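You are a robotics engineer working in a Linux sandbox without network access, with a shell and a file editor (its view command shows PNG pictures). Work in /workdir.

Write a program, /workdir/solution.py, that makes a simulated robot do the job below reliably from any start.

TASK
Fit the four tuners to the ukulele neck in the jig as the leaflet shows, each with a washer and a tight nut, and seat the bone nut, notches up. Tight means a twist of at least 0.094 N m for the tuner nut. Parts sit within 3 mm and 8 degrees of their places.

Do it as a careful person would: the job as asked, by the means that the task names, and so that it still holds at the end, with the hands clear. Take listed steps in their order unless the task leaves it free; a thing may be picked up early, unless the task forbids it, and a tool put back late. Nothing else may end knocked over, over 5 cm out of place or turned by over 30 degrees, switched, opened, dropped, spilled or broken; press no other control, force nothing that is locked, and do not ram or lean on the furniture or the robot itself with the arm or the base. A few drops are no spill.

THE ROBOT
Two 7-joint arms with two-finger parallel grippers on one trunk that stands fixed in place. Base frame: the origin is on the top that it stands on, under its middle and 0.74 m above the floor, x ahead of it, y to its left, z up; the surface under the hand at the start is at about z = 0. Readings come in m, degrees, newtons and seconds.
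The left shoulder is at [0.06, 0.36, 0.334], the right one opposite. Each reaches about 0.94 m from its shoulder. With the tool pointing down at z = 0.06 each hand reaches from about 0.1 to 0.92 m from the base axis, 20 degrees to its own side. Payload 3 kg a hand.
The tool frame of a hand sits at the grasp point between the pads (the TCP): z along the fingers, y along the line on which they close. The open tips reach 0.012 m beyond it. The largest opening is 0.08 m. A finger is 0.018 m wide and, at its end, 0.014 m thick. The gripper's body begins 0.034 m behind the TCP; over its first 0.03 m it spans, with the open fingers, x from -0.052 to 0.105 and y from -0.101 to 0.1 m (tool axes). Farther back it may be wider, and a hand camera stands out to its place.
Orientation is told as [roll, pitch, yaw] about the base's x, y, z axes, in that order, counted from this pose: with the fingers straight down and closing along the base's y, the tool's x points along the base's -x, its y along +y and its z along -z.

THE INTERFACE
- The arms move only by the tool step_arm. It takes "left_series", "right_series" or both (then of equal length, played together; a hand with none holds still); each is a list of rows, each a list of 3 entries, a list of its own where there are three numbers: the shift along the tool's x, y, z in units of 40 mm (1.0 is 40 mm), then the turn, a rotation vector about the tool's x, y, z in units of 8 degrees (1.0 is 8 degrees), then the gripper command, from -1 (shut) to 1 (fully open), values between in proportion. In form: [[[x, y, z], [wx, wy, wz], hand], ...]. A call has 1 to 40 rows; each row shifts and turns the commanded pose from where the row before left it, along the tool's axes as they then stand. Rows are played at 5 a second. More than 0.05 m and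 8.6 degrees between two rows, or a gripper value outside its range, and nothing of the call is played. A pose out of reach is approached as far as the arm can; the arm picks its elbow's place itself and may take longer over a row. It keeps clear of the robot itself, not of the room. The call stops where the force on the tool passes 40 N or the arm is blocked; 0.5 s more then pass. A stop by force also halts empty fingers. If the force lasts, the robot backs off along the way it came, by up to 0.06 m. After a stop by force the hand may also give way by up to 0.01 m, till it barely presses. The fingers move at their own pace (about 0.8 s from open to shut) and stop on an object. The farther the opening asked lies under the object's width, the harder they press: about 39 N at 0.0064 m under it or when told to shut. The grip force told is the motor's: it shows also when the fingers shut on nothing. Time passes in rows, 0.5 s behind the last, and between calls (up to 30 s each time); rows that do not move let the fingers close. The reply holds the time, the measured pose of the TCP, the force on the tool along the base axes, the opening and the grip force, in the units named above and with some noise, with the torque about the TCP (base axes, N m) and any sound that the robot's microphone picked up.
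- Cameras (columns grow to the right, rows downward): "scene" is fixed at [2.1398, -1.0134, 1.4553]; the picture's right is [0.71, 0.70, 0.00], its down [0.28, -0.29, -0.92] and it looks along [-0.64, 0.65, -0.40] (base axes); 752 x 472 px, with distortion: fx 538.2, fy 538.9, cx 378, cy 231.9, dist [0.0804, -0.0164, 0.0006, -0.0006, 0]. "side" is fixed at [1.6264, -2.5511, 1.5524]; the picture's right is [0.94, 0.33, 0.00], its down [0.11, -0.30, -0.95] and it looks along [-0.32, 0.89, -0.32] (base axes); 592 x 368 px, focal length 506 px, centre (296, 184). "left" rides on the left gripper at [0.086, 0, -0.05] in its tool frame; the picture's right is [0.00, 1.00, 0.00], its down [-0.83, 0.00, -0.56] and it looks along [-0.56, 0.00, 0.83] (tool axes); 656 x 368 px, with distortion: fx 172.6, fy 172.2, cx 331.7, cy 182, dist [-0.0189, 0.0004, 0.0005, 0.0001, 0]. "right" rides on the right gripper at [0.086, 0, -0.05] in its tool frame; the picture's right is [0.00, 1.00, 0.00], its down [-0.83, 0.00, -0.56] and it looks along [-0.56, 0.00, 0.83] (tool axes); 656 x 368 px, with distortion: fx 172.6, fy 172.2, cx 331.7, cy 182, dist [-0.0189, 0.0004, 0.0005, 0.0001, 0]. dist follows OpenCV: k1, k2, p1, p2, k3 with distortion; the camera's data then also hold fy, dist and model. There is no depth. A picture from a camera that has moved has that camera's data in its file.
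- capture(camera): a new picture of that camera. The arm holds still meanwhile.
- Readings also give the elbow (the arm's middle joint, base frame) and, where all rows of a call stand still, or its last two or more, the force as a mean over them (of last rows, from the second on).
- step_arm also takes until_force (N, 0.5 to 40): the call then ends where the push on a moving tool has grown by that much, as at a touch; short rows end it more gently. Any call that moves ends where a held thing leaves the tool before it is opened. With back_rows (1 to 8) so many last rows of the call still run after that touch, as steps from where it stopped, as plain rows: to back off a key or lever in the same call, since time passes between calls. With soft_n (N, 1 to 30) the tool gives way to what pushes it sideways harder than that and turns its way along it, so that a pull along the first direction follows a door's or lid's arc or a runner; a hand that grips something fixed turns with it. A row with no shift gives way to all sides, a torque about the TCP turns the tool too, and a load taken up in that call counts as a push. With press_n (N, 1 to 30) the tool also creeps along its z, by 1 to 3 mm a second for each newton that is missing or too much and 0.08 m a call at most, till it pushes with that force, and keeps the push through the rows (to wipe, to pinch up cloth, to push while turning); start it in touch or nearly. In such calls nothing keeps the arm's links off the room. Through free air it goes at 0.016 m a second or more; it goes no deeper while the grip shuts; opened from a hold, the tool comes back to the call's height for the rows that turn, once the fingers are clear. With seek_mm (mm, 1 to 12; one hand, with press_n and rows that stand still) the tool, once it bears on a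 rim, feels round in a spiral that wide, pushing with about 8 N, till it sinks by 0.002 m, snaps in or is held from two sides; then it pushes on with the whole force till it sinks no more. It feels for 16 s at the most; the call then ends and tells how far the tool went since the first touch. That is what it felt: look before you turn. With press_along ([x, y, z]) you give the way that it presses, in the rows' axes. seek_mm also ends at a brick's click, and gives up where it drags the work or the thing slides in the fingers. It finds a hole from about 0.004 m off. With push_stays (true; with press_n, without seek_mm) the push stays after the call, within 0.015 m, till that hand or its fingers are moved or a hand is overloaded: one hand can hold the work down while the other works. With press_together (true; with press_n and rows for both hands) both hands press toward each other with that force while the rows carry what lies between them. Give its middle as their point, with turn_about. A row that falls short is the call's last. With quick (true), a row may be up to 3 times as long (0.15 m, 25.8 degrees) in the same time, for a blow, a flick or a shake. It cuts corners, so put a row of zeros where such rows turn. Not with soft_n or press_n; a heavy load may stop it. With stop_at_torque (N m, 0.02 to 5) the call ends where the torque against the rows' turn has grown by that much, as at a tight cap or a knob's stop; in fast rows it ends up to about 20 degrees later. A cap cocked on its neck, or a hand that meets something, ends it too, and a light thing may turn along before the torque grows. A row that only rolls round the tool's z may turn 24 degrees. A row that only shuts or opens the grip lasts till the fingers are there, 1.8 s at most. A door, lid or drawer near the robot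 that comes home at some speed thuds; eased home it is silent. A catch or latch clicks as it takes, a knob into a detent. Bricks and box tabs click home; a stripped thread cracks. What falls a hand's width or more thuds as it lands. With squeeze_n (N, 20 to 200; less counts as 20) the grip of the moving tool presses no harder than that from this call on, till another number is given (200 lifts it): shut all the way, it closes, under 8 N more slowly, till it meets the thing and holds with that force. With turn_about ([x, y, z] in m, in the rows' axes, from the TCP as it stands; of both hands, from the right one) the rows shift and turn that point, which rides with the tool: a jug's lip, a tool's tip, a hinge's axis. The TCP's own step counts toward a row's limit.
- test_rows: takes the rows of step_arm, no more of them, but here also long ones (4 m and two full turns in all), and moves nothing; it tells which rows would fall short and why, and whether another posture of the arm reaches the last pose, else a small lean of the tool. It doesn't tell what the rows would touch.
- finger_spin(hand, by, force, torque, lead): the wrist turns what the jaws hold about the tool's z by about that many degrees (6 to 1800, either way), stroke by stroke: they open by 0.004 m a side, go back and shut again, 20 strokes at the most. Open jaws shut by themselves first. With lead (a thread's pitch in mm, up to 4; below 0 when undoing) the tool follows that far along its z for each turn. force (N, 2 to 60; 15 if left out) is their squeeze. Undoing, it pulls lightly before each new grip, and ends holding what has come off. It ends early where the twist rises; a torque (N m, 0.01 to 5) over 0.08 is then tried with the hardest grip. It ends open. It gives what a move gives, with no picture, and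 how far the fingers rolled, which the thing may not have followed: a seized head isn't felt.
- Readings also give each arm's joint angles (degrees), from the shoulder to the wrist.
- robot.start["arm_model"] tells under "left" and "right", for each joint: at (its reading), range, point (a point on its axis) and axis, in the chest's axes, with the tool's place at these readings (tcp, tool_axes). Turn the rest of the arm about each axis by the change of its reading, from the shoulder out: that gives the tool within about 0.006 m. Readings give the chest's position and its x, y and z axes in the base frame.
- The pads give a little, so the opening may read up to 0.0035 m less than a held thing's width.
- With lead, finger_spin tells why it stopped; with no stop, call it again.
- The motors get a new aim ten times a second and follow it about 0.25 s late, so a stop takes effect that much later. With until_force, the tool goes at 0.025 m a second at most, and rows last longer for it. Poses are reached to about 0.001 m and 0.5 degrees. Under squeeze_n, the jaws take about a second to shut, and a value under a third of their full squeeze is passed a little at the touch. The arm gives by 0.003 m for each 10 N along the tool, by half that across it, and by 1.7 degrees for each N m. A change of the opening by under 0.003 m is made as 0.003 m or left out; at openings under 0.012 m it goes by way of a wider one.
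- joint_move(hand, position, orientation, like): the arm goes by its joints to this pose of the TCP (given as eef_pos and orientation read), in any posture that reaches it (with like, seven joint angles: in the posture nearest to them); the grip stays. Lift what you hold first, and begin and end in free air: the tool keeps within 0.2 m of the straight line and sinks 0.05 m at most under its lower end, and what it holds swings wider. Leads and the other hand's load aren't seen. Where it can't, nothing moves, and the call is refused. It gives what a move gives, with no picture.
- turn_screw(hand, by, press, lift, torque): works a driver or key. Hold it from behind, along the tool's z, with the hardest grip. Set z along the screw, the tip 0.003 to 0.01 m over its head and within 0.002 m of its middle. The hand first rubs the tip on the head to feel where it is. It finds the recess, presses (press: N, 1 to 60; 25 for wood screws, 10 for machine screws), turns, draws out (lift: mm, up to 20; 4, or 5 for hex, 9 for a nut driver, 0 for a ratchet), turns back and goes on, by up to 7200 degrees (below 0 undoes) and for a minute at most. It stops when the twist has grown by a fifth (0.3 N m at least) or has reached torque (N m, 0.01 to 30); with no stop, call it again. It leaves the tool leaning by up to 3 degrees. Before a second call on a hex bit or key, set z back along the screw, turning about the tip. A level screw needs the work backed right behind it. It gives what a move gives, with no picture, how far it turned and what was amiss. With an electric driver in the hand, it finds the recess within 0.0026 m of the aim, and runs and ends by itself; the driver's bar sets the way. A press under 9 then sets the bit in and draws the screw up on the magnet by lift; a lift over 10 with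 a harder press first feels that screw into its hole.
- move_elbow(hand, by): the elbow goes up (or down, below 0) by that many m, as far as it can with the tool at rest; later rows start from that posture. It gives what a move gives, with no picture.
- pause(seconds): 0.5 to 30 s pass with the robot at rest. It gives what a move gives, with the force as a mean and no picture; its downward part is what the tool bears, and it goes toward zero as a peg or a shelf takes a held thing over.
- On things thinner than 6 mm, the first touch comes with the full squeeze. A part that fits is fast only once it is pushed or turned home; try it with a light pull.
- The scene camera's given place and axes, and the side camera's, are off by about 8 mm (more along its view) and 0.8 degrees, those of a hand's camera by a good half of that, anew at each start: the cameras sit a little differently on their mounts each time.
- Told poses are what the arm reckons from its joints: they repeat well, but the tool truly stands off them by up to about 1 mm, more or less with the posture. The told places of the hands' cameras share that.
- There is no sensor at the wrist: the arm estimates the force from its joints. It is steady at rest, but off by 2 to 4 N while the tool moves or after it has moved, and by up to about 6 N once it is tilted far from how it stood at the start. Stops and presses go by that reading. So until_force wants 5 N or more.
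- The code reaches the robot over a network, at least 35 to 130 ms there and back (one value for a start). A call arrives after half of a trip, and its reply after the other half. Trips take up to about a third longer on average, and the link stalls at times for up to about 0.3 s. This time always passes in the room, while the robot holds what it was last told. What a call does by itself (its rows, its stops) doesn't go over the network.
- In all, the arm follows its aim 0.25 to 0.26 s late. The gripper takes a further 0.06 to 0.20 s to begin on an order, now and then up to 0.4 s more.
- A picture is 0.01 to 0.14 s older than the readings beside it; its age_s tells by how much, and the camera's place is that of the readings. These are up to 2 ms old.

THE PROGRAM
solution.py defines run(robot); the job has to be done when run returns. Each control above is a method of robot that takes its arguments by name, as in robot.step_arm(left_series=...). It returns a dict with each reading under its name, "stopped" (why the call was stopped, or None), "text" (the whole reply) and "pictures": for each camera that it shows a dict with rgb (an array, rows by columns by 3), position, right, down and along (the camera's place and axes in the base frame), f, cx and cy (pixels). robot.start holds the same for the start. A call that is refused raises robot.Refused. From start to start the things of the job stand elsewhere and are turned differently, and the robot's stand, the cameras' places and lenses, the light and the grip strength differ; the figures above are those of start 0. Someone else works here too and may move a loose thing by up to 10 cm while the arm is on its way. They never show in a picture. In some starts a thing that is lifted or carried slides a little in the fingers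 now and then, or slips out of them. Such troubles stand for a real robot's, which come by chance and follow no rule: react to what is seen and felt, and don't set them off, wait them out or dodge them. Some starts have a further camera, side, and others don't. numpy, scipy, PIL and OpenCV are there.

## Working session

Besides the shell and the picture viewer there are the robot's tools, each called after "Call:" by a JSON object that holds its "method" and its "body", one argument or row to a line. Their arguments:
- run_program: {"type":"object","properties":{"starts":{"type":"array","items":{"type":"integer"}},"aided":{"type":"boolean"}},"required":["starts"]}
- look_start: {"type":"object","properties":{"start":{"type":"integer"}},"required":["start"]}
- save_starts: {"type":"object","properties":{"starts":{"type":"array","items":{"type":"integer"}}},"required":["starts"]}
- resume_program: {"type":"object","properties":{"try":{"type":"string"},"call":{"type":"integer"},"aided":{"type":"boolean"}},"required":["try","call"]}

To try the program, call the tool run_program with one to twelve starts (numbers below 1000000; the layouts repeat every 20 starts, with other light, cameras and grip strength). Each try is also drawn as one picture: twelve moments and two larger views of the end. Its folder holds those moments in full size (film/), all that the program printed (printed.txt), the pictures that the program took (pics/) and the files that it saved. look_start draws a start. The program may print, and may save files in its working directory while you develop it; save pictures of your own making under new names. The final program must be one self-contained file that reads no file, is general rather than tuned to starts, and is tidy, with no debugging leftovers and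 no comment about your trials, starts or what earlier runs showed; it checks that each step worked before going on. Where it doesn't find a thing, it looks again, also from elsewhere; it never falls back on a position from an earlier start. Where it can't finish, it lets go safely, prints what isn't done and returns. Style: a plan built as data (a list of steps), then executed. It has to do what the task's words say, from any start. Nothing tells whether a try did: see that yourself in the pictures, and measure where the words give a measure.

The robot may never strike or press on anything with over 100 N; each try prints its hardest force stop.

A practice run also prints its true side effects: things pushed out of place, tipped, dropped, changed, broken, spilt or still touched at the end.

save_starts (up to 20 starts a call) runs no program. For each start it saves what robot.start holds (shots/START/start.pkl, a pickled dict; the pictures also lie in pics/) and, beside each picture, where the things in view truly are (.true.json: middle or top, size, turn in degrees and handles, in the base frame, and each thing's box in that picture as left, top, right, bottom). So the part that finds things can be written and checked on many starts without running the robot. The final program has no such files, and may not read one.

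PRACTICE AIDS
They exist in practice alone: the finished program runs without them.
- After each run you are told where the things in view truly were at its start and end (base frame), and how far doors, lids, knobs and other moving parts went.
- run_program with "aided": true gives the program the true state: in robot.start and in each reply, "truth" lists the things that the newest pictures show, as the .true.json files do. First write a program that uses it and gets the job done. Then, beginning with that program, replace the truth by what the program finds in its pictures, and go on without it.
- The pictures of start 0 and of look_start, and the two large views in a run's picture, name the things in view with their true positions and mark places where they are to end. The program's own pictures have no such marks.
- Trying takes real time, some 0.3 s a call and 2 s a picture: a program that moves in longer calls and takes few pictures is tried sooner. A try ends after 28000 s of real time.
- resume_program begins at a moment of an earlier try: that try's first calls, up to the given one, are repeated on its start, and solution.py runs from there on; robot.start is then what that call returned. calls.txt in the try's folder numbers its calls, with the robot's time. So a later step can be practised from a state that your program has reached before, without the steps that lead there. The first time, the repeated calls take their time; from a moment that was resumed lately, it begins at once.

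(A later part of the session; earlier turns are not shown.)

```bash
cd /workdir; cat src/10_geometry.py src/20_shapes.py src/30_vision.py
```

```text
"""Fit four tuners, washers, nuts and the bone nut to a ukulele neck in its jig.

Lengths are millimetres, angles are degrees and poses are 4x4 matrices in the base
frame. Parts are found by fitting their edges to pictures of the hand cameras.
"""
import itertools
from dataclasses import dataclass
from functools import cached_property, lru_cache

import cv2
import numpy as np
from scipy.spatial.transform import Rotation


class Trouble(Exception):
    """A step did not work."""


class Astray(Trouble):
    """The jig or the neck is not where it was believed to be."""


# ---------------------------------------------------------------- geometry

X, Y, Z = np.eye(3)
FINGERS_DOWN = np.diag([-1.0, 1.0, -1.0, 1.0])


def shift(x=0.0, y=0.0, z=0.0):
    pose = np.eye(4)
    pose[:3, 3] = x, y, z
    return pose


def turn(axis, degrees=1.0):
    """Rotation by the vector axis * degrees."""
    pose = np.eye(4)
    pose[:3, :3] = cv2.Rodrigues(np.radians(np.asarray(axis, float) * degrees))[0]
    return pose


def turn_vector(pose):
    return Rotation.from_matrix(pose[:3, :3]).as_rotvec(degrees=True)


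def inverse(pose):
    return np.linalg.inv(pose)


def apply(pose, points):
    return np.asarray(points, float) @ pose[:3, :3].T + pose[:3, 3]


def about(point, motion):
    """The motion, carried out about a point instead of the origin."""
    return shift(*point) @ motion @ shift(*-np.asarray(point, float))


def blend(start, end, share):
    pose = start @ turn(turn_vector(inverse(start) @ end), share)
    pose[:3, 3] = start[:3, 3] + share * (end[:3, 3] - start[:3, 3])
    return pose


def gap(first, second):
    """Distance and angle between two poses."""
    between = inverse(first) @ second
    return np.linalg.norm(between[:3, 3]), np.linalg.norm(turn_vector(between))


def unit(vectors):
    vectors = np.asarray(vectors, float)
    return vectors / (np.linalg.norm(vectors, axis=-1, keepdims=True) + 1e-12)


def onto(first, second):
    """The least turn that takes one unit vector to another."""
    axis = np.cross(first, second)
    return turn(unit(axis), np.degrees(np.arctan2(np.linalg.norm(axis), first @ second)))


def wrap(degrees):
    return (degrees + 180) % 360 - 180


def bearing(vector):
    return np.degrees(np.arctan2(vector[1], vector[0]))


def level(degrees):
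    """The horizontal unit vector with this bearing."""
    return turn(Z, degrees)[:3, 0]


def tilt(pose):
    """Angle between the pose's z and the vertical."""
    return np.degrees(np.arccos(np.clip(pose[2, 2], -1, 1)))


def tool_down(point, yaw):
    """Tool pose with the fingers straight down; the camera trails behind the yaw."""
    return shift(*point) @ turn(Z, yaw) @ FINGERS_DOWN


def tool_yaw(pose):
    return bearing(pose[:3, 1]) - 90


def raised(pose, height):
    return shift(0, 0, height) @ pose


def between(poses, stride, swing):
    """Poses along the straight lines from the first pose through the others."""
    for start, end in zip(poses, poses[1:]):
        distance, angle = gap(start, end)
        count = int(max(1, np.ceil(distance / stride), np.ceil(angle / swing)))
        yield from (blend(start, end, (i + 1) / count) for i in range(count))


# ---------------------------------------------------------------- shapes

class Solid:
    """A convex body between two outlines with equally many corners."""

    def __init__(self, bottom, top, smooth=False, rims=(1.0, 1.0), sides=1.0):
        bottom, top = np.asarray(bottom, float), np.asarray(top, float)
        count = len(bottom)
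        self.corners = np.vstack([bottom, top])
        walls = np.cross(np.roll(bottom, -1, 0) - bottom, top - bottom)
        caps = [np.cross(rim[1] - rim[0], rim[2] - rim[1]) for rim in (bottom, top)]
        normals = unit(np.vstack([walls, caps]))
        anchors = np.vstack([bottom, bottom[:1], top[:1]])
        outward = np.sign(((anchors - self.corners.mean(0)) * normals).sum(1))
        self.normals = normals * outward[:, None]
        self.offsets = (anchors * self.normals).sum(1)
        self.edges = []  # start, end, the two faces' normals, outline only, weight
        for i in range(count):
            wall, before = self.normals[i], self.normals[i - 1]
            self.edges.append((bottom[i], top[i], wall, before, smooth, sides))
            for rim, cap, weight in zip((bottom, top), self.normals[count:], rims):
                self.edges.append((rim[i], rim[(i + 1) % count], wall, cap, False, weight))


def ring(radius, z, count=20, x=0.0, y=0.0):
    angles = np.arange(count) * 2 * np.pi / count
    return np.c_[x + radius * np.cos(angles), y + radius * np.sin(angles), np.full(count, z)]


def outline(corners, z):
    return np.c_[corners, np.full(len(corners), z)]


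def rectangle(xs, ys):
    return [(xs[0], ys[0]), (xs[1], ys[0]), (xs[1], ys[1]), (xs[0], ys[1])]


def mirrored(half):
    """A closed outline from its half at positive x."""
    return list(half) + [(-x, y) for x, y in half[::-1] if x]


def prism(corners, zs, **options):
    return Solid(outline(corners, zs[0]), outline(corners, zs[1]), **options)


def box(xs, ys, zs, **options):
    return prism(rectangle(xs, ys), zs, **options)


def cone(radii, zs, frame=np.eye(4), **options):
    ends = [apply(frame, ring(radius, z)) for radius, z in zip(radii, zs)]
    return Solid(*ends, smooth=True, **options)


def marks(points, facing=Z, closed=True, weight=1.0):
    """Edges drawn on a face."""
    points = np.asarray(points, float)
    pairs = zip(points, np.roll(points, -1, 0)) if closed else zip(points, points[1:])
    return [(start, end, facing, facing, False, weight) for start, end in pairs]


class Shape:
    """Solids and marks, sampled along their edges."""

    def __init__(self, solids, drawn=(), spacing=1.5):
        self.solids = solids
        self.corners = np.vstack([solid.corners for solid in solids])
        self.centre = (self.corners.min(0) + self.corners.max(0)) / 2
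        self.half = self.corners.max(0) - self.centre
        self.normals = np.vstack([solid.normals for solid in solids])
        self.offsets = np.concatenate([solid.offsets for solid in solids])
        self.first_face = np.cumsum([0] + [len(solid.offsets) for solid in solids[:-1]])
        samples = []
        for start, end, *rest in [edge for solid in solids for edge in solid.edges] + list(drawn):
            count = max(1, round(np.linalg.norm(end - start) / spacing))
            samples += [(start + (end - start) * (i + 0.5) / count, unit(end - start), *rest)
                        for i in range(count)]
        columns = [np.array(column) for column in zip(*samples)]
        self.skeleton = np.vstack([columns[0], self.corners])
        (self.points, self.tangents, self.face_a, self.face_b, self.outline_only,
         self.weights) = (column[columns[-1] > 0] for column in columns)

    def distance(self, points):
        """Distance of points from the body, below zero inside it."""
        heights = points @ self.normals.T - self.offsets
        return np.maximum.reduceat(heights, self.first_face, axis=1).min(1)

    def hides(self, points, eye, margin):
        """Whether the body, grown by a margin, stands between the eye and each point."""
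        heights = points @ self.normals.T - self.offsets - margin
        rates = (eye - points) @ self.normals.T
        crossing = -heights / np.where(np.abs(rates) < 1e-9, 1e-9, rates)
        enter = np.maximum.reduceat(np.where(rates < 0, crossing, 0), self.first_face, axis=1)
        leave = np.minimum.reduceat(np.where(rates < 0, 1, crossing), self.first_face, axis=1)
        return (np.maximum(enter, 0) < np.minimum(leave, 1)).any(1)

    def in_sight(self, eye):
        """Which edge samples show from an eye in the shape's frame."""
        sight = eye - self.points
        front_a, front_b = (sight * self.face_a).sum(1) > 0, (sight * self.face_b).sum(1) > 0
        seen = np.flatnonzero(np.where(self.outline_only, front_a ^ front_b, front_a | front_b))
        return seen[~self.hides(self.points[seen], eye, -0.4)]


class Thing:
    """A shape at the pose where it is believed to be."""

    def __init__(self, shape, pose, kind=None, score=0.0):
        self.shape, self.kind = shape, kind
        self.score = score  # how well it matched the pictures
        self.seat = None  # its pose in the jig's frame, once it is fitted
        self.snags = 0  # how often handling it has failed
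        self.put(pose)

    def put(self, pose):
        corners = apply(pose, self.shape.corners)
        self.pose, self.low, self.high = pose, corners.min(0), corners.max(0)

    @property
    def centre(self):
        return apply(self.pose, self.shape.centre)

    def clearance(self, other, enough=12.0):
        """The gap to another thing, below zero where they overlap."""
        least = max((self.low - other.high).max(), (other.low - self.high).max())
        if least > enough:
            return least
        least, between_them = enough, inverse(other.pose) @ self.pose
        for body, points in ((other.shape, apply(between_them, self.shape.skeleton)),
                             (self.shape, apply(inverse(between_them), other.shape.skeleton))):
            near = (np.abs(points - body.centre) < body.half + enough).all(1)
            if near.any():
                least = min(least, body.distance(points[near]).min())
        return least


# ---------------------------------------------------------------- the parts
# The jig's frame lies on the bench under its middle, with the neck's head towards -y.
# The neck's frame is the jig's when it is seated; the others' z is up when they are fitted.

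MAT_TOP, PLATE_TOP, BLOCK_TOP, POCKET_FLOOR = 10.0, 22.0, 56.0, 48.0
HEAD_BOTTOM, HEAD_TOP, SLOT_FLOOR, FRETBOARD_TOP = 60.0, 72.0, 73.0, 79.0
POSTS = [(19.0, -173.0), (19.0, -127.0), (-19.0, -173.0), (-19.0, -127.0)]
PEGS = [(0.0, 258.0), (0.0, 304.0), (-46.0, 258.0), (-46.0, 304.0)]
PEG_SHOULDER, REST_TOP = 18.0, 48.0
REST_MIDDLE = (165.0, -150.0, REST_TOP)
SLOT_Y = -88.0
BUSH_TOP, POST_TOP = 32.0, 43.0
WASHER_HEIGHT, NUT_HEIGHT, BONE_HEIGHT = 1.6, 6.5, 10.0
FINGERTIP = 12.4
UNSEEN = dict(rims=(0, 0), sides=0)  # for solids whose edges are not looked for


def tuner_shape(side, spacing=1.5):
    """A tuner with its shaft along x, offset to the left (side 1) or right (side -1)."""
    knob = [(23, -6.5), (25, -9), (33, -9), (36.6, -5.5), (36.6, 5.5), (33, 9), (25, 9), (23, 6.5)]
    return Shape([
        box((-9.6, 9.6), (-9.6, 9.6), (0, 11.3), rims=(0.4, 1), sides=0.5),
        cone((3.85, 3.85), (11.3, BUSH_TOP), rims=(0, 0)),
        cone((3, 2.2), (BUSH_TOP, 37.3), rims=(0, 0)),
        cone((2.2, 3), (37.3, 42.2), rims=(0, 1)),
        cone((2.1, 2.1), (9.6, 23), shift(0, 5 * side, 6) @ turn(Y, 90), rims=(0, 0)),
        prism(np.add(knob, (0, 5 * side)), (3.2, 8.8), smooth=True)], spacing=spacing)


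def jig_shape():
    drawn = []
    for x, y in POSTS:
        out = np.sign(x)
        rim = [(15.5, 1.5), (10.3, 1.5), (10.3, -10.3), (-10.3, -10.3), (-10.3, 10.3), (10.3, 10.3)]
        drawn += marks([(x + out * u, y + v, BLOCK_TOP) for u, v in rim], closed=False, weight=2)
    solids = [box((-60, 60), (-210, 210), (MAT_TOP, PLATE_TOP), rims=(0, 0.2), sides=0),
              box((-34.5, 34.5), (-198, -102), (PLATE_TOP, BLOCK_TOP), rims=(0, 0.7), sides=0)]
    solids += [box(xs, (144, 184), (PLATE_TOP, 32), rims=(0, 0), sides=0)
               for xs in ((27, 37), (-37, -27))]
    return Shape(solids, drawn, spacing=2.5)


def neck_shapes():
    """The head by itself, and the whole neck."""
    half = [(22.5, -206.5), (32.8, -196), (32.8, -110), (18, -94)]
    head = prism(mirrored(half), (HEAD_BOTTOM, HEAD_TOP), **UNSEEN)
    drawn = marks(outline(half[::-1] + [(0, -201)] + [(-x, y) for x, y in half], HEAD_TOP), closed=False)
    for x, y in POSTS:
        drawn += marks(ring(4.25, HEAD_TOP, 16, x, y), weight=2)
    frets = -85 + 432 * (1 - 2 ** (-np.arange(16) / 12))
    dots = [edge for fret in (5, 7, 10, 12, 15)
            for edge in marks(ring(2.6, FRETBOARD_TOP, 8, 0, frets[fret - 1:fret + 1].mean()))]
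    return Shape([head], drawn, spacing=2.5), Shape([
        head, box((-18, 18), (-94, -91), (HEAD_BOTTOM, 76), rims=(0, 1), sides=0),
        prism(mirrored([(17.8, -85), (23.5, 210.5)]), (73, FRETBOARD_TOP), rims=(0, 0.6), sides=0),
        Solid(outline(mirrored([(10, -94), (13, 178)]), 58),
              outline(mirrored([(17.8, -94), (22.8, 178)]), 73), **UNSEEN),
        Solid(outline(rectangle((-13, 13), (152, 178)), PLATE_TOP),
              outline(rectangle((-20, 20), (145, 178)), 66), **UNSEEN)], drawn + dots, spacing=2.5)


def ring_part(solid, hole, height):
    return Shape([solid], marks(ring(hole, height)) + marks(ring(hole, 0), -Z), spacing=1.2)


def bone_shape():
    notches = []
    for y in (-13.9, -13.1, -4.9, -4.1, 4.1, 4.9, 13.1, 13.9):
        notches += marks([(-2, y, BONE_HEIGHT), (2, y, BONE_HEIGHT)], closed=False, weight=0.5)
    return Shape([box((-2.5, 2.5), (-18, 18), (0, BONE_HEIGHT))], notches, spacing=1.2)


def mat_shape():
    """The mat with its pegs and the neck's rest; its frame is that of an unmoved jig."""
    solids = [box((-90, 230), (-360, 360), (0, MAT_TOP), **UNSEEN),
              box((140, 190), (-175, -125), (MAT_TOP, REST_TOP), rims=(0, 0.3), sides=0)]
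    solids += [prism(ring(5.5, 0, 8, x, y)[:, :2], (MAT_TOP, PEG_SHOULDER), **UNSEEN) for x, y in PEGS]
    return Shape(solids, marks(outline(rectangle((-87, 227), (-357, 357)), MAT_TOP)), spacing=5)


@lru_cache
def finger_shape(opening):
    """The fingers at this opening, in the tool's frame."""
    solids = []
    for side in (-1, 1):
        def section(inner, outer, half, z):
            return outline(rectangle((-half, half), side * (opening / 2 + np.array([inner, outer]))), z)
        solids += [Solid(section(0, 14, 9, FINGERTIP), section(0, 14, 9, -6)),
                   Solid(section(7, 15, 10, -6), section(11, 26, 12, -21)),
                   Solid(section(11, 26, 12, -21), section(11, 26, 12, -36))]
    return Shape(solids, spacing=3)


HAND = Shape([box((-34, 34), (-104, 104), (-125, -32)), box((-55, 109), (-22, 22), (-100, -39)),
              prism(ring(60, 0, 8)[:, :2], (-290, -125))], spacing=6)
FOREARM = Shape([prism(ring(80, 0, 8)[:, :2], (-60, 250))], spacing=15)
LEAFLET = Shape([Solid(outline(rectangle((-92.5, 92.5), (-210, 210)), 0),
                       outline(rectangle((-3, 3), (-210, 210)), 265))], spacing=8)
MAT = mat_shape()
TUNERS = {side: tuner_shape(side) for side in (1, -1)}
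JIG = jig_shape()
HEAD, NECK = neck_shapes()
WASHER = ring_part(cone((8.5, 8.5), (0, WASHER_HEIGHT), rims=(0.3, 1), sides=0), 4.15, WASHER_HEIGHT)
NUT = ring_part(Solid(ring(7.6, 0, 6), ring(7.6, NUT_HEIGHT, 6), sides=0.4), 3.9, NUT_HEIGHT)
BONE = bone_shape()


# ---------------------------------------------------------------- pictures and edge fitting

class View:
    """A picture of a hand camera."""

    def __init__(self, picture, arm):
        self.rgb = picture["rgb"]
        self.arm, self.tool = arm, arm.pose
        self.fingers = finger_shape(round(arm.opening))
        self.focal = np.array([picture["f"], picture.get("fy", picture["f"])])
        self.middle = np.array([picture["cx"], picture["cy"]])
        self.lens = np.array(picture.get("dist", np.zeros(5)), float)

    @property
    def camera(self):
        return self.tool @ self.arm.mount

    @property
    def eye(self):
        return self.camera[:3, 3]

    @cached_property
    def shades(self):
        """Logarithmic colours, in which an edge is as strong in shadow as in light."""
        return np.log(self.rgb.astype(np.float32) + 25)

    @cached_property
    def directions(self):
        """Edge direction as a doubled-angle vector whose length saturates with contrast."""
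        smooth = cv2.GaussianBlur(self.shades, (0, 0), 0.6)
        du, dv = (cv2.Sobel(smooth, -1, *order, scale=1 / 8) for order in ((1, 0), (0, 1)))
        field = np.dstack([(du * du - dv * dv).sum(2), 2 * (du * dv).sum(2)])
        return field / ((du * du + dv * dv).sum(2, keepdims=True) + 0.07 ** 2)

    @cached_property
    def open_pixels(self):
        """Where the picture shows something else than the hand itself."""
        mask = np.zeros(self.rgb.shape[:2], np.uint8)
        mask[2:int(self.middle[1] + 0.78 * self.focal[1]), 2:-2] = 1
        for solid in self.fingers.solids:
            corners = self.project(apply(self.tool, solid.corners))
            cv2.fillConvexPoly(mask, cv2.convexHull(corners.round().astype(np.int32)), 0)
        return cv2.erode(mask, np.ones((3, 3))).astype(np.float32)

    def project(self, points):
        return self.pixels(apply(inverse(self.camera), points))

    def pixels(self, local):
        depth = np.maximum(local[..., 2], 1.0)
        u, v = local[..., 0] / depth, local[..., 1] / depth
        k1, k2, p1, p2, k3 = self.lens.tolist()
        r2 = np.minimum(u * u + v * v, 9)
        radial = 1 + r2 * (k1 + r2 * (k2 + r2 * k3))
        return self.middle + self.focal * np.stack([u * radial + 2 * p1 * u * v + p2 * (r2 + 2 * u * u),
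                                                    v * radial + p1 * (r2 + 2 * v * v) + 2 * p2 * u * v], -1)

    def slopes(self, points):
        """Pixels moved per millimetre along each base axis."""
        here = self.project(points)
        return np.stack([(self.project(points + 0.1 * axis) - here) * 10 for axis in np.eye(3)], -1)

    def sample(self, image, pixels):
        pixels = pixels.astype(np.float32)
        return cv2.remap(image, pixels[..., 0], pixels[..., 1], cv2.INTER_LINEAR,
                         borderMode=cv2.BORDER_REPLICATE)

    def pick(self, image, pixels):
        columns, rows = (np.clip(pixels[..., i] + 0.5, 0, image.shape[1 - i] - 1).astype(int) for i in (0, 1))
        return image[rows, columns]

    def shows(self, points, hidden_by=()):
        """Whether points lie in the picture and are covered by neither the hand nor other things."""
        pixels = self.project(points)
        local, eye = apply(inverse(self.tool), points), apply(inverse(self.tool), self.eye)
        seen = ((pixels > 3) & (pixels < np.array(self.rgb.shape[1::-1]) - 4)).all(1)
        seen &= local[:, 2] - eye[2] > 0.26 * np.abs(eye[0] - local[:, 0])
        seen &= ~self.fingers.hides(local, eye, 0.5)
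        for thing in hidden_by:
            frame = inverse(thing.pose)
            seen &= ~thing.shape.hides(apply(frame, points), apply(frame, self.eye), -0.3)
        return seen

    def edges(self, shape, pose, hidden_by=()):
        """The shape's visible edge samples: points, pixels, normals, slopes across, weights."""
        seen = shape.in_sight(apply(inverse(pose), self.eye))
        seen = seen[self.shows(apply(pose, shape.points[seen]), hidden_by)]
        points = apply(pose, shape.points[seen])
        slopes = self.slopes(points)
        along = np.einsum("nij,nj->ni", slopes, shape.tangents[seen] @ pose[:3, :3].T)
        normals = unit(along[:, ::-1] * (-1, 1))
        weights = shape.weights[seen] * np.minimum(1, np.linalg.norm(along, axis=1))
        return points, self.project(points), normals, np.einsum("ni,nij->nj", normals, slopes), weights

    def nearest_edges(self, pixels, normals, reach):
        """Offset along each normal to the likeliest edge, and how distinct that edge is."""
        if not len(pixels):
            return np.zeros(0), np.zeros(0)
        half = int(5 * max(1, reach)) + 1
        steps = np.arange(-half, half + 1) / 2
        lines = pixels[:, None] + steps[:, None] * normals[:, None]
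        along = normals[:, None, ::-1] * (-1, 1)
        profile = sum(self.sample(self.shades, lines + k * along) for k in (-1, 0, 1)) / 3
        contrast, steps = np.linalg.norm(profile[:, 2:] - profile[:, :-2], axis=2), steps[1:-1]
        rows = np.arange(len(pixels))
        best = (contrast * np.exp(-0.5 * (steps / (1.5 * reach)) ** 2)).argmax(1)
        for _ in range(2):
            around = np.clip(best[:, None] + (-1, 0, 1), 0, len(steps) - 1)
            best = around[rows, contrast[rows[:, None], around].argmax(1)]
        peak = contrast[rows, best]
        crest = np.maximum(contrast - 0.5 * peak[:, None], 0) * (np.abs(steps - steps[best, None]) <= 1.5)
        return crest @ steps / (crest.sum(1) + 1e-9), peak ** 2 / (peak ** 2 + 0.08 ** 2)


def doubled(normals):
    u, v = normals[..., 0], normals[..., 1]
    return np.stack([u * u - v * v, 2 * u * v], -1)


def support(shape, pose, views, hidden_by=()):
    """How much of the shape's edges the pictures show at this pose, and how much they should."""
    total, weight = 0.0, 3.0
    for view in views:
        _, pixels, normals, _, weights = view.edges(shape, pose, hidden_by)
        if len(pixels):
            found = view.sample(view.directions, pixels[None])[0]
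            total += (found * doubled(normals)).sum(1) @ weights
            weight += weights.sum()
    return total, weight


def match(shape, pose, views, hidden_by=()):
    """How well the pictures show the shape at this pose, from about 0 to 1."""
    return np.divide(*support(shape, pose, views, hidden_by))


def evidence(shape, pose, views, hidden_by=()):
    """A score to choose between shapes or poses that show different amounts of edge."""
    return np.dot(support(shape, pose, views, hidden_by), (1, -0.25))


def robust_step(rows, offsets, weights, reach, slack, so_far):
    """Least squares that discounts stray edges and keeps within the slack of the first guess."""
    rows, step = rows * slack, np.zeros(len(slack))
    prior = so_far / np.maximum(slack, 1e-9)
    for _ in range(5):
        trust = 4 * weights / (1 + ((offsets - rows @ step) / (0.7 * reach)) ** 2) ** 2
        step = np.linalg.solve(rows.T @ (trust[:, None] * rows) + np.eye(len(slack)),
                               rows.T @ (trust * offsets) - prior)
    return step * slack


def motion_rows(frame, points, slopes):
    """Pixels moved by shifts along and turns about a frame's axes."""
    local = slopes @ frame[:3, :3]
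    return np.c_[local, np.radians(np.cross(apply(inverse(frame), points), local))]


def small_motion(step):
    return shift(*step[:3]) @ turn(step[3:])


COARSE, FINE = (4, 3, 2, 1.5, 1, 1, 0.7, 0.7), (1.5, 1, 1, 0.7, 0.7)
FREE, FLAT, SLIDING = (2, 2, 2, 5, 5, 5), (2, 2, 0, 0, 0, 5), (1, 1, 0, 0, 0, 0)


def fit(shape, pose, views, slack=FREE, reaches=FINE, hidden_by=(), frame=None):
    """Refine a pose; slack is its doubt along and about a frame, by default upright at its centre."""
    slack, so_far = np.array(slack, float), np.zeros(6)
    frame = inverse(pose) @ (shift(*apply(pose, shape.centre)) if frame is None else frame)
    for reach in reaches:
        terms = []
        for view in views:
            points, pixels, normals, slopes, weights = view.edges(shape, pose, hidden_by)
            offsets, distinct = view.nearest_edges(pixels, normals, reach)
            terms.append((motion_rows(pose @ frame, points, slopes), offsets, weights * distinct))
        step = robust_step(*map(np.concatenate, zip(*terms)), reach, slack, so_far)
        pose, so_far = pose @ frame @ small_motion(step) @ inverse(frame), so_far + step
    return pose


def fit_mount(arm, shape, pose, views, reaches, hidden_by=()):
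    """Refine the camera's place on the hand together with a shape's place on the bench."""
    slack, so_far = np.array([5, 5, 8, 0.6, 0.6, 0.6, 8, 8, 0, 0, 0, 2]), np.zeros(12)
    for reach in reaches:
        terms = []
        for view in views:
            points, pixels, normals, slopes, weights = view.edges(shape, pose, hidden_by)
            offsets, distinct = view.nearest_edges(pixels, normals, reach)
            rows = np.c_[-motion_rows(view.camera, points, slopes), motion_rows(pose, points, slopes)]
            terms.append((rows, offsets, weights * distinct))
        step = robust_step(*map(np.concatenate, zip(*terms)), reach, slack, so_far)
        arm.mount = arm.mount @ small_motion(step[:6])
        pose, so_far = pose @ small_motion(step[6:]), so_far + step
    return pose


def rough_match(shape, poses, views, blur, thin):
    """The match of many poses at once, on blurred edges and with every thin-th sample."""
    chosen = np.random.default_rng(0).permutation(len(shape.points))[::thin]
    points, tangents, weights = shape.points[chosen], shape.tangents[chosen], shape.weights[chosen]
    total, weight = np.zeros(len(poses)), np.full(len(poses), 3.0)
    for view in views:
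        field = cv2.GaussianBlur(view.directions * view.open_pixels[..., None], (0, 0), blur)
        for part in np.array_split(np.arange(len(poses)), len(poses) * len(chosen) // 300000 + 1):
            local = (inverse(view.camera) @ poses[part])[:, :3].astype(np.float32)
            eyes = -np.einsum("nji,nj->ni", local[..., :3], local[..., 3])
            front_a, front_b = (eyes @ face[chosen].T > (points * face[chosen]).sum(1)
                                for face in (shape.face_a, shape.face_b))
            pose, sample = np.nonzero(np.where(shape.outline_only[chosen], front_a ^ front_b, front_a | front_b))
            place = (local @ np.c_[points, np.ones(len(points))].T.astype(np.float32))[pose, :, sample]
            way = (local[..., :3] @ tangents.T.astype(np.float32))[pose, :, sample]
            along = way[:, :2] - place[:, :2] * way[:, 2:] / np.maximum(place[:, 2:], 1)
            length = np.linalg.norm(along, axis=1) + 1e-9
            pixels = view.pixels(place)
            counts = weights[sample] * np.minimum(length, 1) * view.pick(view.open_pixels, pixels)
            agree = -(view.pick(field, pixels) * doubled(along / length[:, None])).sum(1)
            total[part] += np.bincount(pose, agree * counts, len(part))
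            weight[part] += np.bincount(pose, counts, len(part))
    return total / np.maximum(weight, 0.6 * weight.max())


def search(shape, poses, views, blur=1.5, thin=3, count=1, apart=6.0):
    """The best matching of many poses, each unlike the better ones."""
    found, scores = [], rough_match(shape, poses, views, blur, thin)
    order = np.argsort(-scores)[:3000]
    tips = np.einsum("nij,kj->nki", poses[order, :3, :3], shape.centre + np.diag(shape.half)) + poses[order, None, :3, 3]
    while len(order) and len(found) < count:
        found.append(poses[order[0]])
        unlike = np.linalg.norm(tips - tips[0], axis=2).max(1) > apart
        order, tips = order[unlike], tips[unlike]
    return found


def scattered(poses, centre, count, shifts, swing):
    """The poses and random neighbours of them, shifted along and turned about their own axes."""
    chance = np.random.default_rng(count)
    poses = np.repeat(poses, count, 0)
    motions = np.tile(np.eye(4), (len(poses), 1, 1))
    motions[:, :3, :3] = Rotation.from_rotvec(chance.normal(0, swing, (len(poses), 3)), degrees=True).as_matrix()
    motions[:, :3, 3] = centre - motions[:, :3, :3] @ centre + chance.normal(0, shifts, (len(poses), 3))
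    motions[::count] = np.eye(4)
    return poses @ motions


def steps(reach, step):
    return np.arange(-(reach // step), reach // step + 1) * step


def grid(xs, ys, zs=(0,)):
    return np.stack(np.meshgrid(xs, ys, zs, indexing="ij"), -1)


def spread(turns, places, anchor=(0, 0, 0)):
    """Every turn combined with every place of the anchor."""
    places = np.reshape(places, (-1, 3))
    poses = np.repeat(np.asarray(turns) @ shift(*-np.asarray(anchor, float)), len(places), 0)
    poses[:, :3, 3] += np.tile(places, (len(turns), 1))
    return poses
```

```bash
cd /workdir; cat src/40_find.py src/50_arm.py src/60_bench.py
```

```text
# ---------------------------------------------------------------- finding things in pictures

def blurred(image, sigma):
    return cv2.GaussianBlur(image.astype(np.float32), (0, 0), sigma)


def peaks(image, apart, count):
    """Indices of the highest local maxima."""
    rows, columns = np.nonzero(image == cv2.dilate(image, np.ones((apart, apart))))
    order = np.argsort(-image[rows, columns])[:count]
    return list(zip(rows[order], columns[order]))


def best_fit(shape, poses, views, slack, reaches, hidden_by=()):
    """The pose that matches best after fitting, and its match."""
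    fitted = [fit(shape, pose, views, slack, reaches, hidden_by) for pose in poses]
    pose = max(fitted, key=lambda pose: evidence(shape, pose, views, hidden_by))
    return pose, match(shape, pose, views, hidden_by)


def find_mat(views):
    """Find the mat with a camera whose place on the hand is still rough, and improve that."""
    places = grid(400 + steps(120, 6), steps(240, 8), (-10, 0, 10))
    pose = search(MAT, spread([turn(Z, yaw) for yaw in steps(15, 1.5)], places), views, 3, 6)[0]
    return fit_mount(views[0].arm, MAT, raised(pose, -pose[2, 3]), views, (12, 10, 8, 6) + COARSE)


def find_flat(shape, near, reach, swing, views, hidden_by=()):
    """Find a big thing that stands flat, within a reach and a swing of a pose."""
    poses = spread([near @ turn(Z, yaw) for yaw in steps(swing, 1.5)], grid(*(steps(r, 4) for r in reach)))
    poses = [near, *search(shape, poses, views, 1.5, 5, count=4)]
    return best_fit(shape, poses, views, (4, 4, 0, 0, 0, 2), COARSE, hidden_by)


def find_neck(mat, views):
    """Find the neck, starting from the red of its head."""
    cells = apply(mat, grid(np.arange(-60, 250, 5), steps(520, 5), [40]).reshape(-1, 3))
    red = np.max([view.pick(blurred(view.shades[..., 0] - view.shades[..., 1], 4) * view.open_pixels,
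                            view.project(cells)) for view in views], 0)
    places = cells[np.argsort(-red)[:400], None] + np.outer((-20, 0, 20), Z)
    heads = spread([turn(Z, yaw) for yaw in range(0, 360, 9)], places, HEAD.centre + 6 * Z)
    swings = [about(HEAD.centre, turn(Z, yaw) @ turn(X, pitch)) for yaw in steps(10, 1) for pitch in range(-6, 13, 3)]
    poses = [search(NECK, fit(HEAD, head, views, (5, 5, 10, 3, 3, 5), (5, 4, 3, 2)) @ np.array(swings), views)[0]
             for head in search(HEAD, heads, views, 2, 3, count=6, apart=15)]
    return best_fit(NECK, poses, views, (3, 3, 5, 4, 4, 3), COARSE)


class Ground:
    """The height of the table and of the level tops of some things."""

    def __init__(self, things):
        self.heights = np.zeros((1600, 1000), np.float32)
        tops = [apply(thing.pose, solid.corners) for thing in things for solid in thing.shape.solids]
        for top in sorted(tops, key=lambda top: top[:, 2].max()):
            corners = np.round(top[:, :2] + (0, 800)).astype(np.int32)
            cv2.fillConvexPoly(self.heights, cv2.convexHull(corners), float(top[:, 2].max()))

    def under(self, points):
        return self.heights[np.clip(points[..., 1] + 800.5, 0, 1599).astype(int),
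                            np.clip(points[..., 0] + 0.5, 0, 999).astype(int)]

    def settle(self, shape, poses):
        """The poses, raised or lowered till the shape touches the ground."""
        points = shape.skeleton[::len(shape.skeleton) // 60 + 1]
        points = np.vstack([points, shape.corners[::len(shape.corners) // 60 + 1]]).astype(np.float32)
        points = points @ poses[:, :3, :3].transpose(0, 2, 1).astype(np.float32) + poses[:, None, :3, 3]
        poses = poses.copy()
        poses[:, 2, 3] += (self.under(points) - points[..., 2]).max(1)
        return poses


def paleness(colours):
    """Grey and white stand out from the green mat, the wood and any mix of the two."""
    value = np.log(colours + 8.0) @ (0.4, -1.4, 1)
    return value + 1.5 - cv2.medianBlur(np.clip(value * 100 + 150, 0, 255).astype(np.uint8), 25) / 100


def warmth(colours):
    """Orange and brass are warmer than the wood."""
    value = np.log(colours + 8.0) @ (1, 0, -1)
    around = cv2.medianBlur(np.clip(value * 100 + 50, 0, 255).astype(np.uint8), 31) / 100 - 0.5
    return np.clip(value - np.maximum(around, np.percentile(around, 70)), 0, 0.7) / 4


@dataclass(frozen=True, eq=False)
class Kind:
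    """A kind of loose part, and how it shows in pictures."""
    name: str
    count: int
    shapes: tuple
    cue: object  # colours to a map in which the part is a spot
    faintest: float  # spot that is worth a fit
    sure: float  # match from close by that leaves no doubt
    spot_size: float
    spot_heights: tuple
    anchor: tuple  # where the spot is in the first shape; in its mirror image, y is opposite
    period: float  # turning by this about z changes nothing
    step: float  # between the orientations that are tried

    def anchor_of(self, shape):
        return np.multiply(self.anchor, (1, 1 if shape is self.shapes[0] else -1, 1))

    @cached_property
    def flat_turns(self):
        return [turn(Z, yaw) for yaw in np.arange(0, self.period, self.step / 2)]

    @cached_property
    def any_turns(self):
        most = 180 if self.period == 360 else 90
        return [turn(Z, yaw) @ turn(Y, lean) @ turn(Z, spin)
                for lean in np.arange(self.step, most + 1, self.step)
                for yaw in np.linspace(0, 360, 1 + int(360 * np.sin(np.radians(lean)) / self.step), False)
                for spin in np.arange(0, self.period, self.step)]


TUNER_KIND = Kind("tuner", 4, (TUNERS[1], TUNERS[-1]), warmth, 0.025, 0.35, 4, (7, 17, 28, 39), (30, 5, 6), 360, 12)
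WASHER_KIND = Kind("washer", 4, (WASHER,), warmth, 0.015, 0.45, 5, (2,), (0, 0, 1), 1, 15)
NUT_KIND = Kind("nut", 4, (NUT,), paleness, 0.025, 0.42, 3.5, (5,), (0, 0, 3), 60, 20)
BONE_KIND = Kind("bone nut", 1, (BONE,), paleness, 0.025, 0.45, 7, (6,), (0, 0, 5), 180, 15)
KINDS = (TUNER_KIND, WASHER_KIND, BONE_KIND, NUT_KIND)


def spots(kind, cells, views, ground, hidden_by):
    """Places over a 1.5 mm grid of cells whose colour suggests a kind of part, likeliest first."""
    layers = []
    for height in kind.spot_heights:
        points = np.dstack([cells[..., :2], ground.under(cells) + height])
        total, weight, some = 0, 0.1, points[::4, ::4]
        for view in views:
            shown = np.kron(view.shows(some.reshape(-1, 3), hidden_by).reshape(some.shape[:2]), np.ones((4, 4)))
            shown = cv2.erode(shown[:points.shape[0], :points.shape[1]], np.ones((5, 5)))
            shown *= (200 / np.linalg.norm(points - view.eye, axis=2)) ** 3
            total, weight = total + shown * kind.cue(view.sample(view.rgb, view.project(points))), weight + shown
        layers.append((blurred(total / weight, kind.spot_size / 1.5), points))
    strength = np.max([layer for layer, _ in layers], 0)
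    return [max(layers, key=lambda layer: layer[0][peak])[1][peak]
            for peak in peaks(strength, 9, 40) if strength[peak] > kind.faintest]


def laid_flat(shape, pose, views, ground, hidden_by):
    """The pose refitted with the shape's most nearly upright axis exactly so, on the ground."""
    up = np.abs(pose[2, :3]).argmax()
    centre = apply(pose, shape.centre)
    pose = about(centre, onto(pose[:3, up] * np.sign(pose[2, up]), Z)) @ pose
    pose = raised(pose, ground.under(centre) - apply(pose, shape.corners)[:, 2].min())
    return fit(shape, pose, views, FLAT, FINE, hidden_by)


def notch_evidence(pose, views, hidden_by):
    """Above zero where the bone nut shows dark notches at this pose, below where they are lacking."""
    notches = grid((-1.5, 0, 1.5), (-13.5, -4.5, 4.5, 13.5), [BONE_HEIGHT]).reshape(-1, 3)
    across = apply(pose, notches[:, None] + np.outer((-2.2, 2.2, -0.6, 0, 0.6), Y))
    total = 0.0
    for view in views:
        facing = unit(view.eye - apply(pose, BONE.centre)) @ pose[:3, 2]
        light = view.sample(view.shades, view.project(across)).mean(2)
        darkness = np.clip(light[:, :2].min(1) - light[:, 2:].min(1), -0.03, 0.12)
        total += max(facing, 0) * (darkness - 0.02) @ view.shows(across[:, 3], hidden_by)
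    return total


def tint(kind, point, views, hidden_by):
    """How strongly most views show the kind's colour at a point."""
    cells = point + grid(steps(24, 1.5), steps(24, 1.5))[:, :, 0]
    shown = [blurred(kind.cue(view.sample(view.rgb, view.project(cells))), kind.spot_size / 1.5)[16, 16]
             for view in views if view.shows(point[None], hidden_by)[0]]
    return np.median(shown or [0])


def likeness(kind, shape, pose, spot, views, hidden_by):
    """The match of a part near a spot; seen edge-on, a washer would match any straight line."""
    centre = apply(pose, [shape.centre])
    buried = any(thing.shape.distance(apply(inverse(thing.pose), centre))[0] < -1 for thing in hidden_by if not thing.kind)
    if buried or np.linalg.norm(apply(pose, kind.anchor_of(shape)) - spot) > 25:
        return 0.0
    if kind is WASHER_KIND:
        views = [view for view in views if abs(unit(view.eye - pose[:3, 3]) @ pose[:3, 2]) > 0.55]
    return match(shape, pose, views, hidden_by)


def identify(kind, spot, views, ground, hidden_by, thorough, guesses=()):
    """The part that best explains a spot; only flat or guessed poses are tried unless thorough."""
    views = sorted((view for view in views if view.shows(spot[None])[0]),
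                   key=lambda view: np.linalg.norm(view.eye - spot))[:4]
    turns = kind.flat_turns + kind.any_turns * thorough
    shifts = steps(min(kind.spot_size * 1.8, (30000 / len(turns)) ** 0.5), 2)
    if not views:
        return Thing(kind.shapes[0], shift(*spot), kind)
    options = []
    for shape in kind.shapes:
        anchor = kind.anchor_of(shape)
        poses = ground.settle(shape, spread(turns, spot + grid(shifts, shifts), anchor))
        misfit = np.abs(poses[:, 2] @ np.r_[anchor, 1] - spot[2])
        poses = [*search(shape, poses[misfit < misfit.min() + 12], views, 1.7, 3, 40 if thorough else 4, 4), *guesses]
        for blur, scale, count in ((1.4, 1.0, 12), (0.8, 0.4, 3)):
            near = scattered(poses, shape.centre, 200, scale * (1 + 0.12 * shape.half), scale * 6)
            poses = search(shape, near, views, blur, 2, count, 3)
        options.append((shape, best_fit(shape, [*poses, *guesses], views, FREE, COARSE[3:], hidden_by)[0]))
    shape, pose = max(options, key=lambda option: evidence(*option, views, hidden_by))
    ways_up = pose, pose @ about(shape.centre, turn(Y, 180))
    if kind is BONE_KIND:
        pose = max(ways_up, key=lambda way: notch_evidence(way, views, hidden_by))
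    elif kind is not TUNER_KIND:
        pose = min(ways_up, key=tilt)
    flat = laid_flat(shape, pose, views, ground, hidden_by)
    free_match, flat_match = (likeness(kind, shape, option, spot, views, hidden_by) for option in (pose, flat))
    is_flat = flat_match > free_match - 0.05 and gap(flat, pose)[1] < (25 if kind is BONE_KIND else 12)
    return Thing(shape, flat if is_flat else pose, kind, max(free_match, flat_match))


# ---------------------------------------------------------------- an arm

class Arm:
    """One arm, its gripper and its camera."""

    def __init__(self, robot, name):
        self.robot, self.name = robot, name
        self.side = 1 if name == "left" else -1
        self.shoulder = np.add(robot.start["arm_model"][name]["point"][0], robot.start["chest position"]) * 1000
        self.load, self.hold, self.held_width = None, np.eye(4), 0.0  # what it carries, and how
        self.read(robot.start)
        self.easy_joints = self.joints
        self.aim, self.aim_doubt, self.asked_opening = self.pose, 0.3, self.opening
        picture = robot.start["pictures"][name]
        camera = shift(*np.array(picture["position"]) * 1000)
        axes = np.stack([picture["right"], picture["down"], picture["along"]], 1)
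        camera[:3, :3] = Rotation.from_matrix(axes).as_matrix()
        self.mount = inverse(self.pose) @ camera

    def read(self, reply):
        self.reply = reply
        self.pose = shift(*np.array(reply[self.name + "_eef_pos"]) * 1000)
        angles = reply[self.name + "_orientation"]
        self.pose[:3, :3] = Rotation.from_euler("xyz", angles, degrees=True).as_matrix()
        self.pose = self.pose @ FINGERS_DOWN
        self.opening, self.joints = reply[self.name + "_width"] * 1000, list(reply[self.name + "_joint angles"])
        if self.load:
            self.load.put(self.pose @ self.hold)

    @property
    def flipped(self):
        """Whether the wrist has turned over, which cuts the arm's reach."""
        return abs(self.joints[4]) > 100

    def holds(self, width):
        return width - 3.5 < self.opening < width + 2.5

    def row(self, motion=np.eye(4)):
        return [(motion[:3, 3] / 40).tolist(), (turn_vector(motion) / 8).tolist(),
                float(np.clip(self.asked_opening / 40 - 1, -1, 1))]

    def rows_through(self, poses, stride, swing):
        way = [self.aim, *between([self.aim, *poses], stride, swing)]
        return [self.row(inverse(start) @ end) for start, end in zip(way, way[1:])]

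    def play(self, rows, **options):
        """Play rows; tells whether all of them were played."""
        for first in range(0, len(rows), 40):
            self.read(self.robot.step_arm(**{self.name + "_series": rows[first:first + 40]}, **options))
            if self.reply["stopped"] or any("out of reach" in key for key in self.reply):
                return False
        return True

    def move(self, *poses, stride=35.0, swing=8.0, **options):
        """Go through the poses in straight lines; tells whether nothing stopped the move."""
        whole = self.play(self.rows_through(poses, stride, swing) + [self.row()] * 2, **options)
        self.aim = poses[-1]
        distance, angle = gap(self.aim, self.pose)
        if not whole or distance > 6 or angle > 3:
            self.forget_aim()
            return False
        if distance < 1.5:  # readings scatter about the commanded pose, so they are averaged
            self.aim_doubt += 0.03
            share = self.aim_doubt / (self.aim_doubt + 1)
            self.aim, self.aim_doubt = blend(self.aim, self.pose, share), share
        return True

    def feel(self, pose, stride, force):
        """Move towards a pose till something is in the way; a touch counts when it is felt twice."""
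        for _ in range(4):
            before = self.pose
            if self.move(pose, stride=stride, until_force=force) or gap(before, self.pose)[0] < 1.2:
                return

    def forget_aim(self):
        self.aim, self.aim_doubt = self.pose, 1.0

    def can_follow(self, poses):
        rows = self.rows_through(poses, 400, 45)[:40]
        return not any("fall short" in key for key in self.robot.test_rows(**{self.name + "_series": rows}))

    def grip(self, opening, squeeze=200):
        self.asked_opening = opening
        self.play([self.row()], squeeze_n=squeeze)

    def centre_jaws(self, pose):
        """Nudge the jaws till their middle is that of a tool pose."""
        for _ in range(3):
            miss = (inverse(self.pose) @ pose)[1, 3]
            if abs(miss) > 0.25:
                self.move(self.aim @ shift(0, 0.8 * miss, 0))

    def look(self):
        return View(self.robot.capture(camera=self.name)["pictures"][self.name], self)

    def viewpoint(self, eye, yaw, pitch=0.0):
        """The tool pose that has the camera at the eye; pitch turns its view downward."""
        return shift(*eye) @ turn(Z, yaw) @ turn(Y, pitch) @ FINGERS_DOWN @ shift(*-self.mount[:3, 3])

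    def wrist(self, pose):
        """Where the forearm ends at a tool pose, and the angle of the last joint there."""
        inward = apply(inverse(pose), self.shoulder + 100 * Z) * (1, 1, 0)
        return apply(pose, 88 * unit(inward) - 207 * Z), wrap(self.side * bearing(inward) + 45) - 45

    def reaches(self, pose, spare=10.0, nearest=195.0):
        """Whether the elbow and the last joint, with degrees to spare, allow a tool pose."""
        wrist, roll = self.wrist(pose)
        return nearest < np.linalg.norm(wrist - self.shoulder) < 690 and abs(roll + 45) < 164 - spare

    def strain(self, pose):
        """A cost that grows towards the ends of the ranges of the elbow and the last joint."""
        wrist, roll = self.wrist(pose)
        return 20 * ((roll + 45) / 164) ** 4 + 2 * max(0, 220 - np.linalg.norm(wrist - self.shoulder))

    def forearm(self, pose):
        """The forearm at a tool pose, with the elbow up."""
        wrist = self.wrist(pose)[0]
        span = np.linalg.norm(self.shoulder - wrist)
        rise = np.arccos(np.clip((span ** 2 + 393 ** 2 - 327 ** 2) / (2 * span * 393), -1, 1))
        slope = np.degrees(np.arcsin((self.shoulder - wrist)[2] / span) + rise)
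        return Thing(FOREARM, shift(*wrist) @ turn(Z, bearing(self.shoulder - wrist)) @ turn(Y, 90 - slope))

    def sweep(self, start, end):
        """Poses from start to end that turn the hand the way that the last joint allows."""
        about_this = (self.side * (self.wrist(end)[1] - self.wrist(start)[1])
                      + wrap(bearing(end[:3, 3] - self.shoulder) - bearing(start[:3, 3] - self.shoulder)))
        whole = about_this + wrap(tool_yaw(end) - tool_yaw(start) - about_this)
        unturned = about(end[:3, 3], turn(Z, -whole)) @ end
        count = int(max(1, np.ceil(abs(whole) / 24)))
        way = [blend(start, unturned, (i + 1) / count) for i in range(count)]
        return [about(pose[:3, 3], turn(Z, whole * (i + 1) / count)) @ pose for i, pose in enumerate(way)]


# ---------------------------------------------------------------- the bench: free ways and looks

DETOURS = [(0, 0, 1)] + [(ahead, outward, first_rise)  # how a way leaves its ends; the share that it rises first
                         for ahead, outward in ((60, 0), (40, 70), (130, 0)) for first_rise in (1, 0.4, 0)]
AROUND = [(20, 55), (85, 0), (20, -55), (0, 0), (85, 65), (85, -65), (140, 0)]  # camera behind and aside of a point


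class Bench:
    """What stands where, and moving the arms among it."""

    def __init__(self, robot):
        self.robot = robot
        self.left, self.right = Arm(robot, "left"), Arm(robot, "right")
        self.things = []
        self.swing = 0.0  # added to the yaw of all looks, so that a second look differs from the first

    def other(self, arm):
        return self.right if arm is self.left else self.left

    def room(self, arm, pose, opening=None, ignore=None):
        """The least gap around an arm at a tool pose: as things are now, or planned with an opening."""
        moving = [Thing(finger_shape(round(opening or max(arm.opening, arm.asked_opening))), pose),
                  Thing(HAND, pose), arm.forearm(pose)]
        standing = [thing for thing in self.things if thing not in (ignore, arm.load)]
        if not opening:
            other = self.other(arm)
            standing += [Thing(HAND, other.pose), Thing(finger_shape(round(other.opening)), other.pose)]
            moving += [Thing(arm.load.shape, pose @ arm.hold)] if arm.load else []
        return min([part.low[2] for part in moving] + [part.clearance(thing) for part in moving for thing in standing])

    def route(self, arm, end):
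        """A way to a pose that is free and within reach: straight, or else over and round things."""
        ends = arm.aim, end
        tight = [(pose[:3, 3], self.room(arm, pose) - 1) for pose in ends]

        def free(pose):
            needed = min([9.0] + [room + 0.2 * np.linalg.norm(pose[:3, 3] - place) for place, room in tight])
            at_an_end = any(np.linalg.norm(pose[:3, 3] - place) < 40 for place, _ in tight)
            return (at_an_end or arm.reaches(pose, 0)) and self.room(arm, pose) >= needed

        def free_way(way):
            poses = list(between(way, 12, 7))
            return all(map(free, poses[::4])) and all(map(free, poses))

        @lru_cache
        def leg(which, height, detour):
            (ahead, outward, first_rise), pose = DETOURS[detour], ends[which]
            rise = max(0, height - pose[2, 3])
            way = [pose] + [raised(pose, first_rise * rise)] * 2 + [shift(ahead, outward * arm.side, rise) @ pose]
            return way if free_way(way) else None

        options = [(0, 0, 0)] + sorted(
            itertools.product((50, 90, 130, 170, 215), *[range(len(DETOURS))] * 2),
            key=lambda option: option[0] + sum(np.hypot(*DETOURS[detour][:2]) for detour in option[1:]))
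        refusals = 0
        for height, leaving, arriving in options:
            out, back = leg(0, height, leaving), leg(1, height, arriving)
            middle = out and back and arm.sweep(out[-1], back[-1])
            if middle and free_way(out[-1:] + middle):
                way = out[1:] + middle + back[-2::-1] if height else middle
                if arm.can_follow(way):
                    return way
                refusals += 1
                if refusals > 12:
                    break
        return None

    def travel(self, arm, end):
        way = self.route(arm, end)
        if way is None:
            raise Trouble(f"no free way for the {arm.name} arm")
        self.follow(arm, way)

    def follow(self, arm, way):
        if not arm.move(*way):
            raise Trouble(f"the {arm.name} arm was stopped on its way")

    def park(self, arm):
        place, yaw = np.array([480, 520 * arm.side, 260]), -45 * arm.side
        if arm.flipped:
            arm.move(shift(40, 0, max(0, 220 - arm.aim[2, 3])) @ arm.aim)
            arm.read(self.robot.joint_move(hand=arm.name, position=(place / 1000).tolist(),
                                           orientation=[0, 0, yaw], like=arm.easy_joints))
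            arm.forget_aim()
        elif np.linalg.norm(arm.aim[:3, 3] - place) > 20:
            self.travel(arm, tool_down(place, yaw))

    def arms_for(self, place):
        return sorted((self.left, self.right), key=lambda arm: np.linalg.norm(arm.shoulder - place))

    def call_on(self, arm):
        """Clear the bench for an arm."""
        self.park(self.other(arm))
        if arm.flipped:
            self.park(arm)
        return arm

    def looks(self, arm, target, offsets, height=120, yaw=None, count=None):
        """Pictures of a point from camera places (behind, aside) of it, at a yaw that is free."""
        yaw = (tool_yaw(arm.aim) if yaw is None else yaw) + self.swing
        count = count or len(offsets)
        options = itertools.product((0, 20, 35), (0, 35, 70), np.arange(-165, 181, 15))
        for pitch, higher, swing in sorted(options, key=lambda o: 5 * o[0] + 3 * o[1] + abs(o[2])):
            poses = [arm.viewpoint(target + (height + higher + 1.2 * pitch) * Z - behind * level(yaw + swing)
                                   + aside * level(yaw + swing + 90), yaw + swing, pitch)
                     for behind, aside in offsets]
            poses = [pose for pose in poses if arm.reaches(pose, 20) and self.room(arm, pose) > 9][:count]
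            way = len(poses) == count and self.route(arm, poses[0])
            if way:
                self.follow(arm, way)
                views = [arm.look()]
                for pose in poses[1:]:
                    way = self.route(arm, pose)
                    if way:
                        self.follow(arm, way)
                        views.append(arm.look())
                return views
        raise Trouble("no free place to look from")
```

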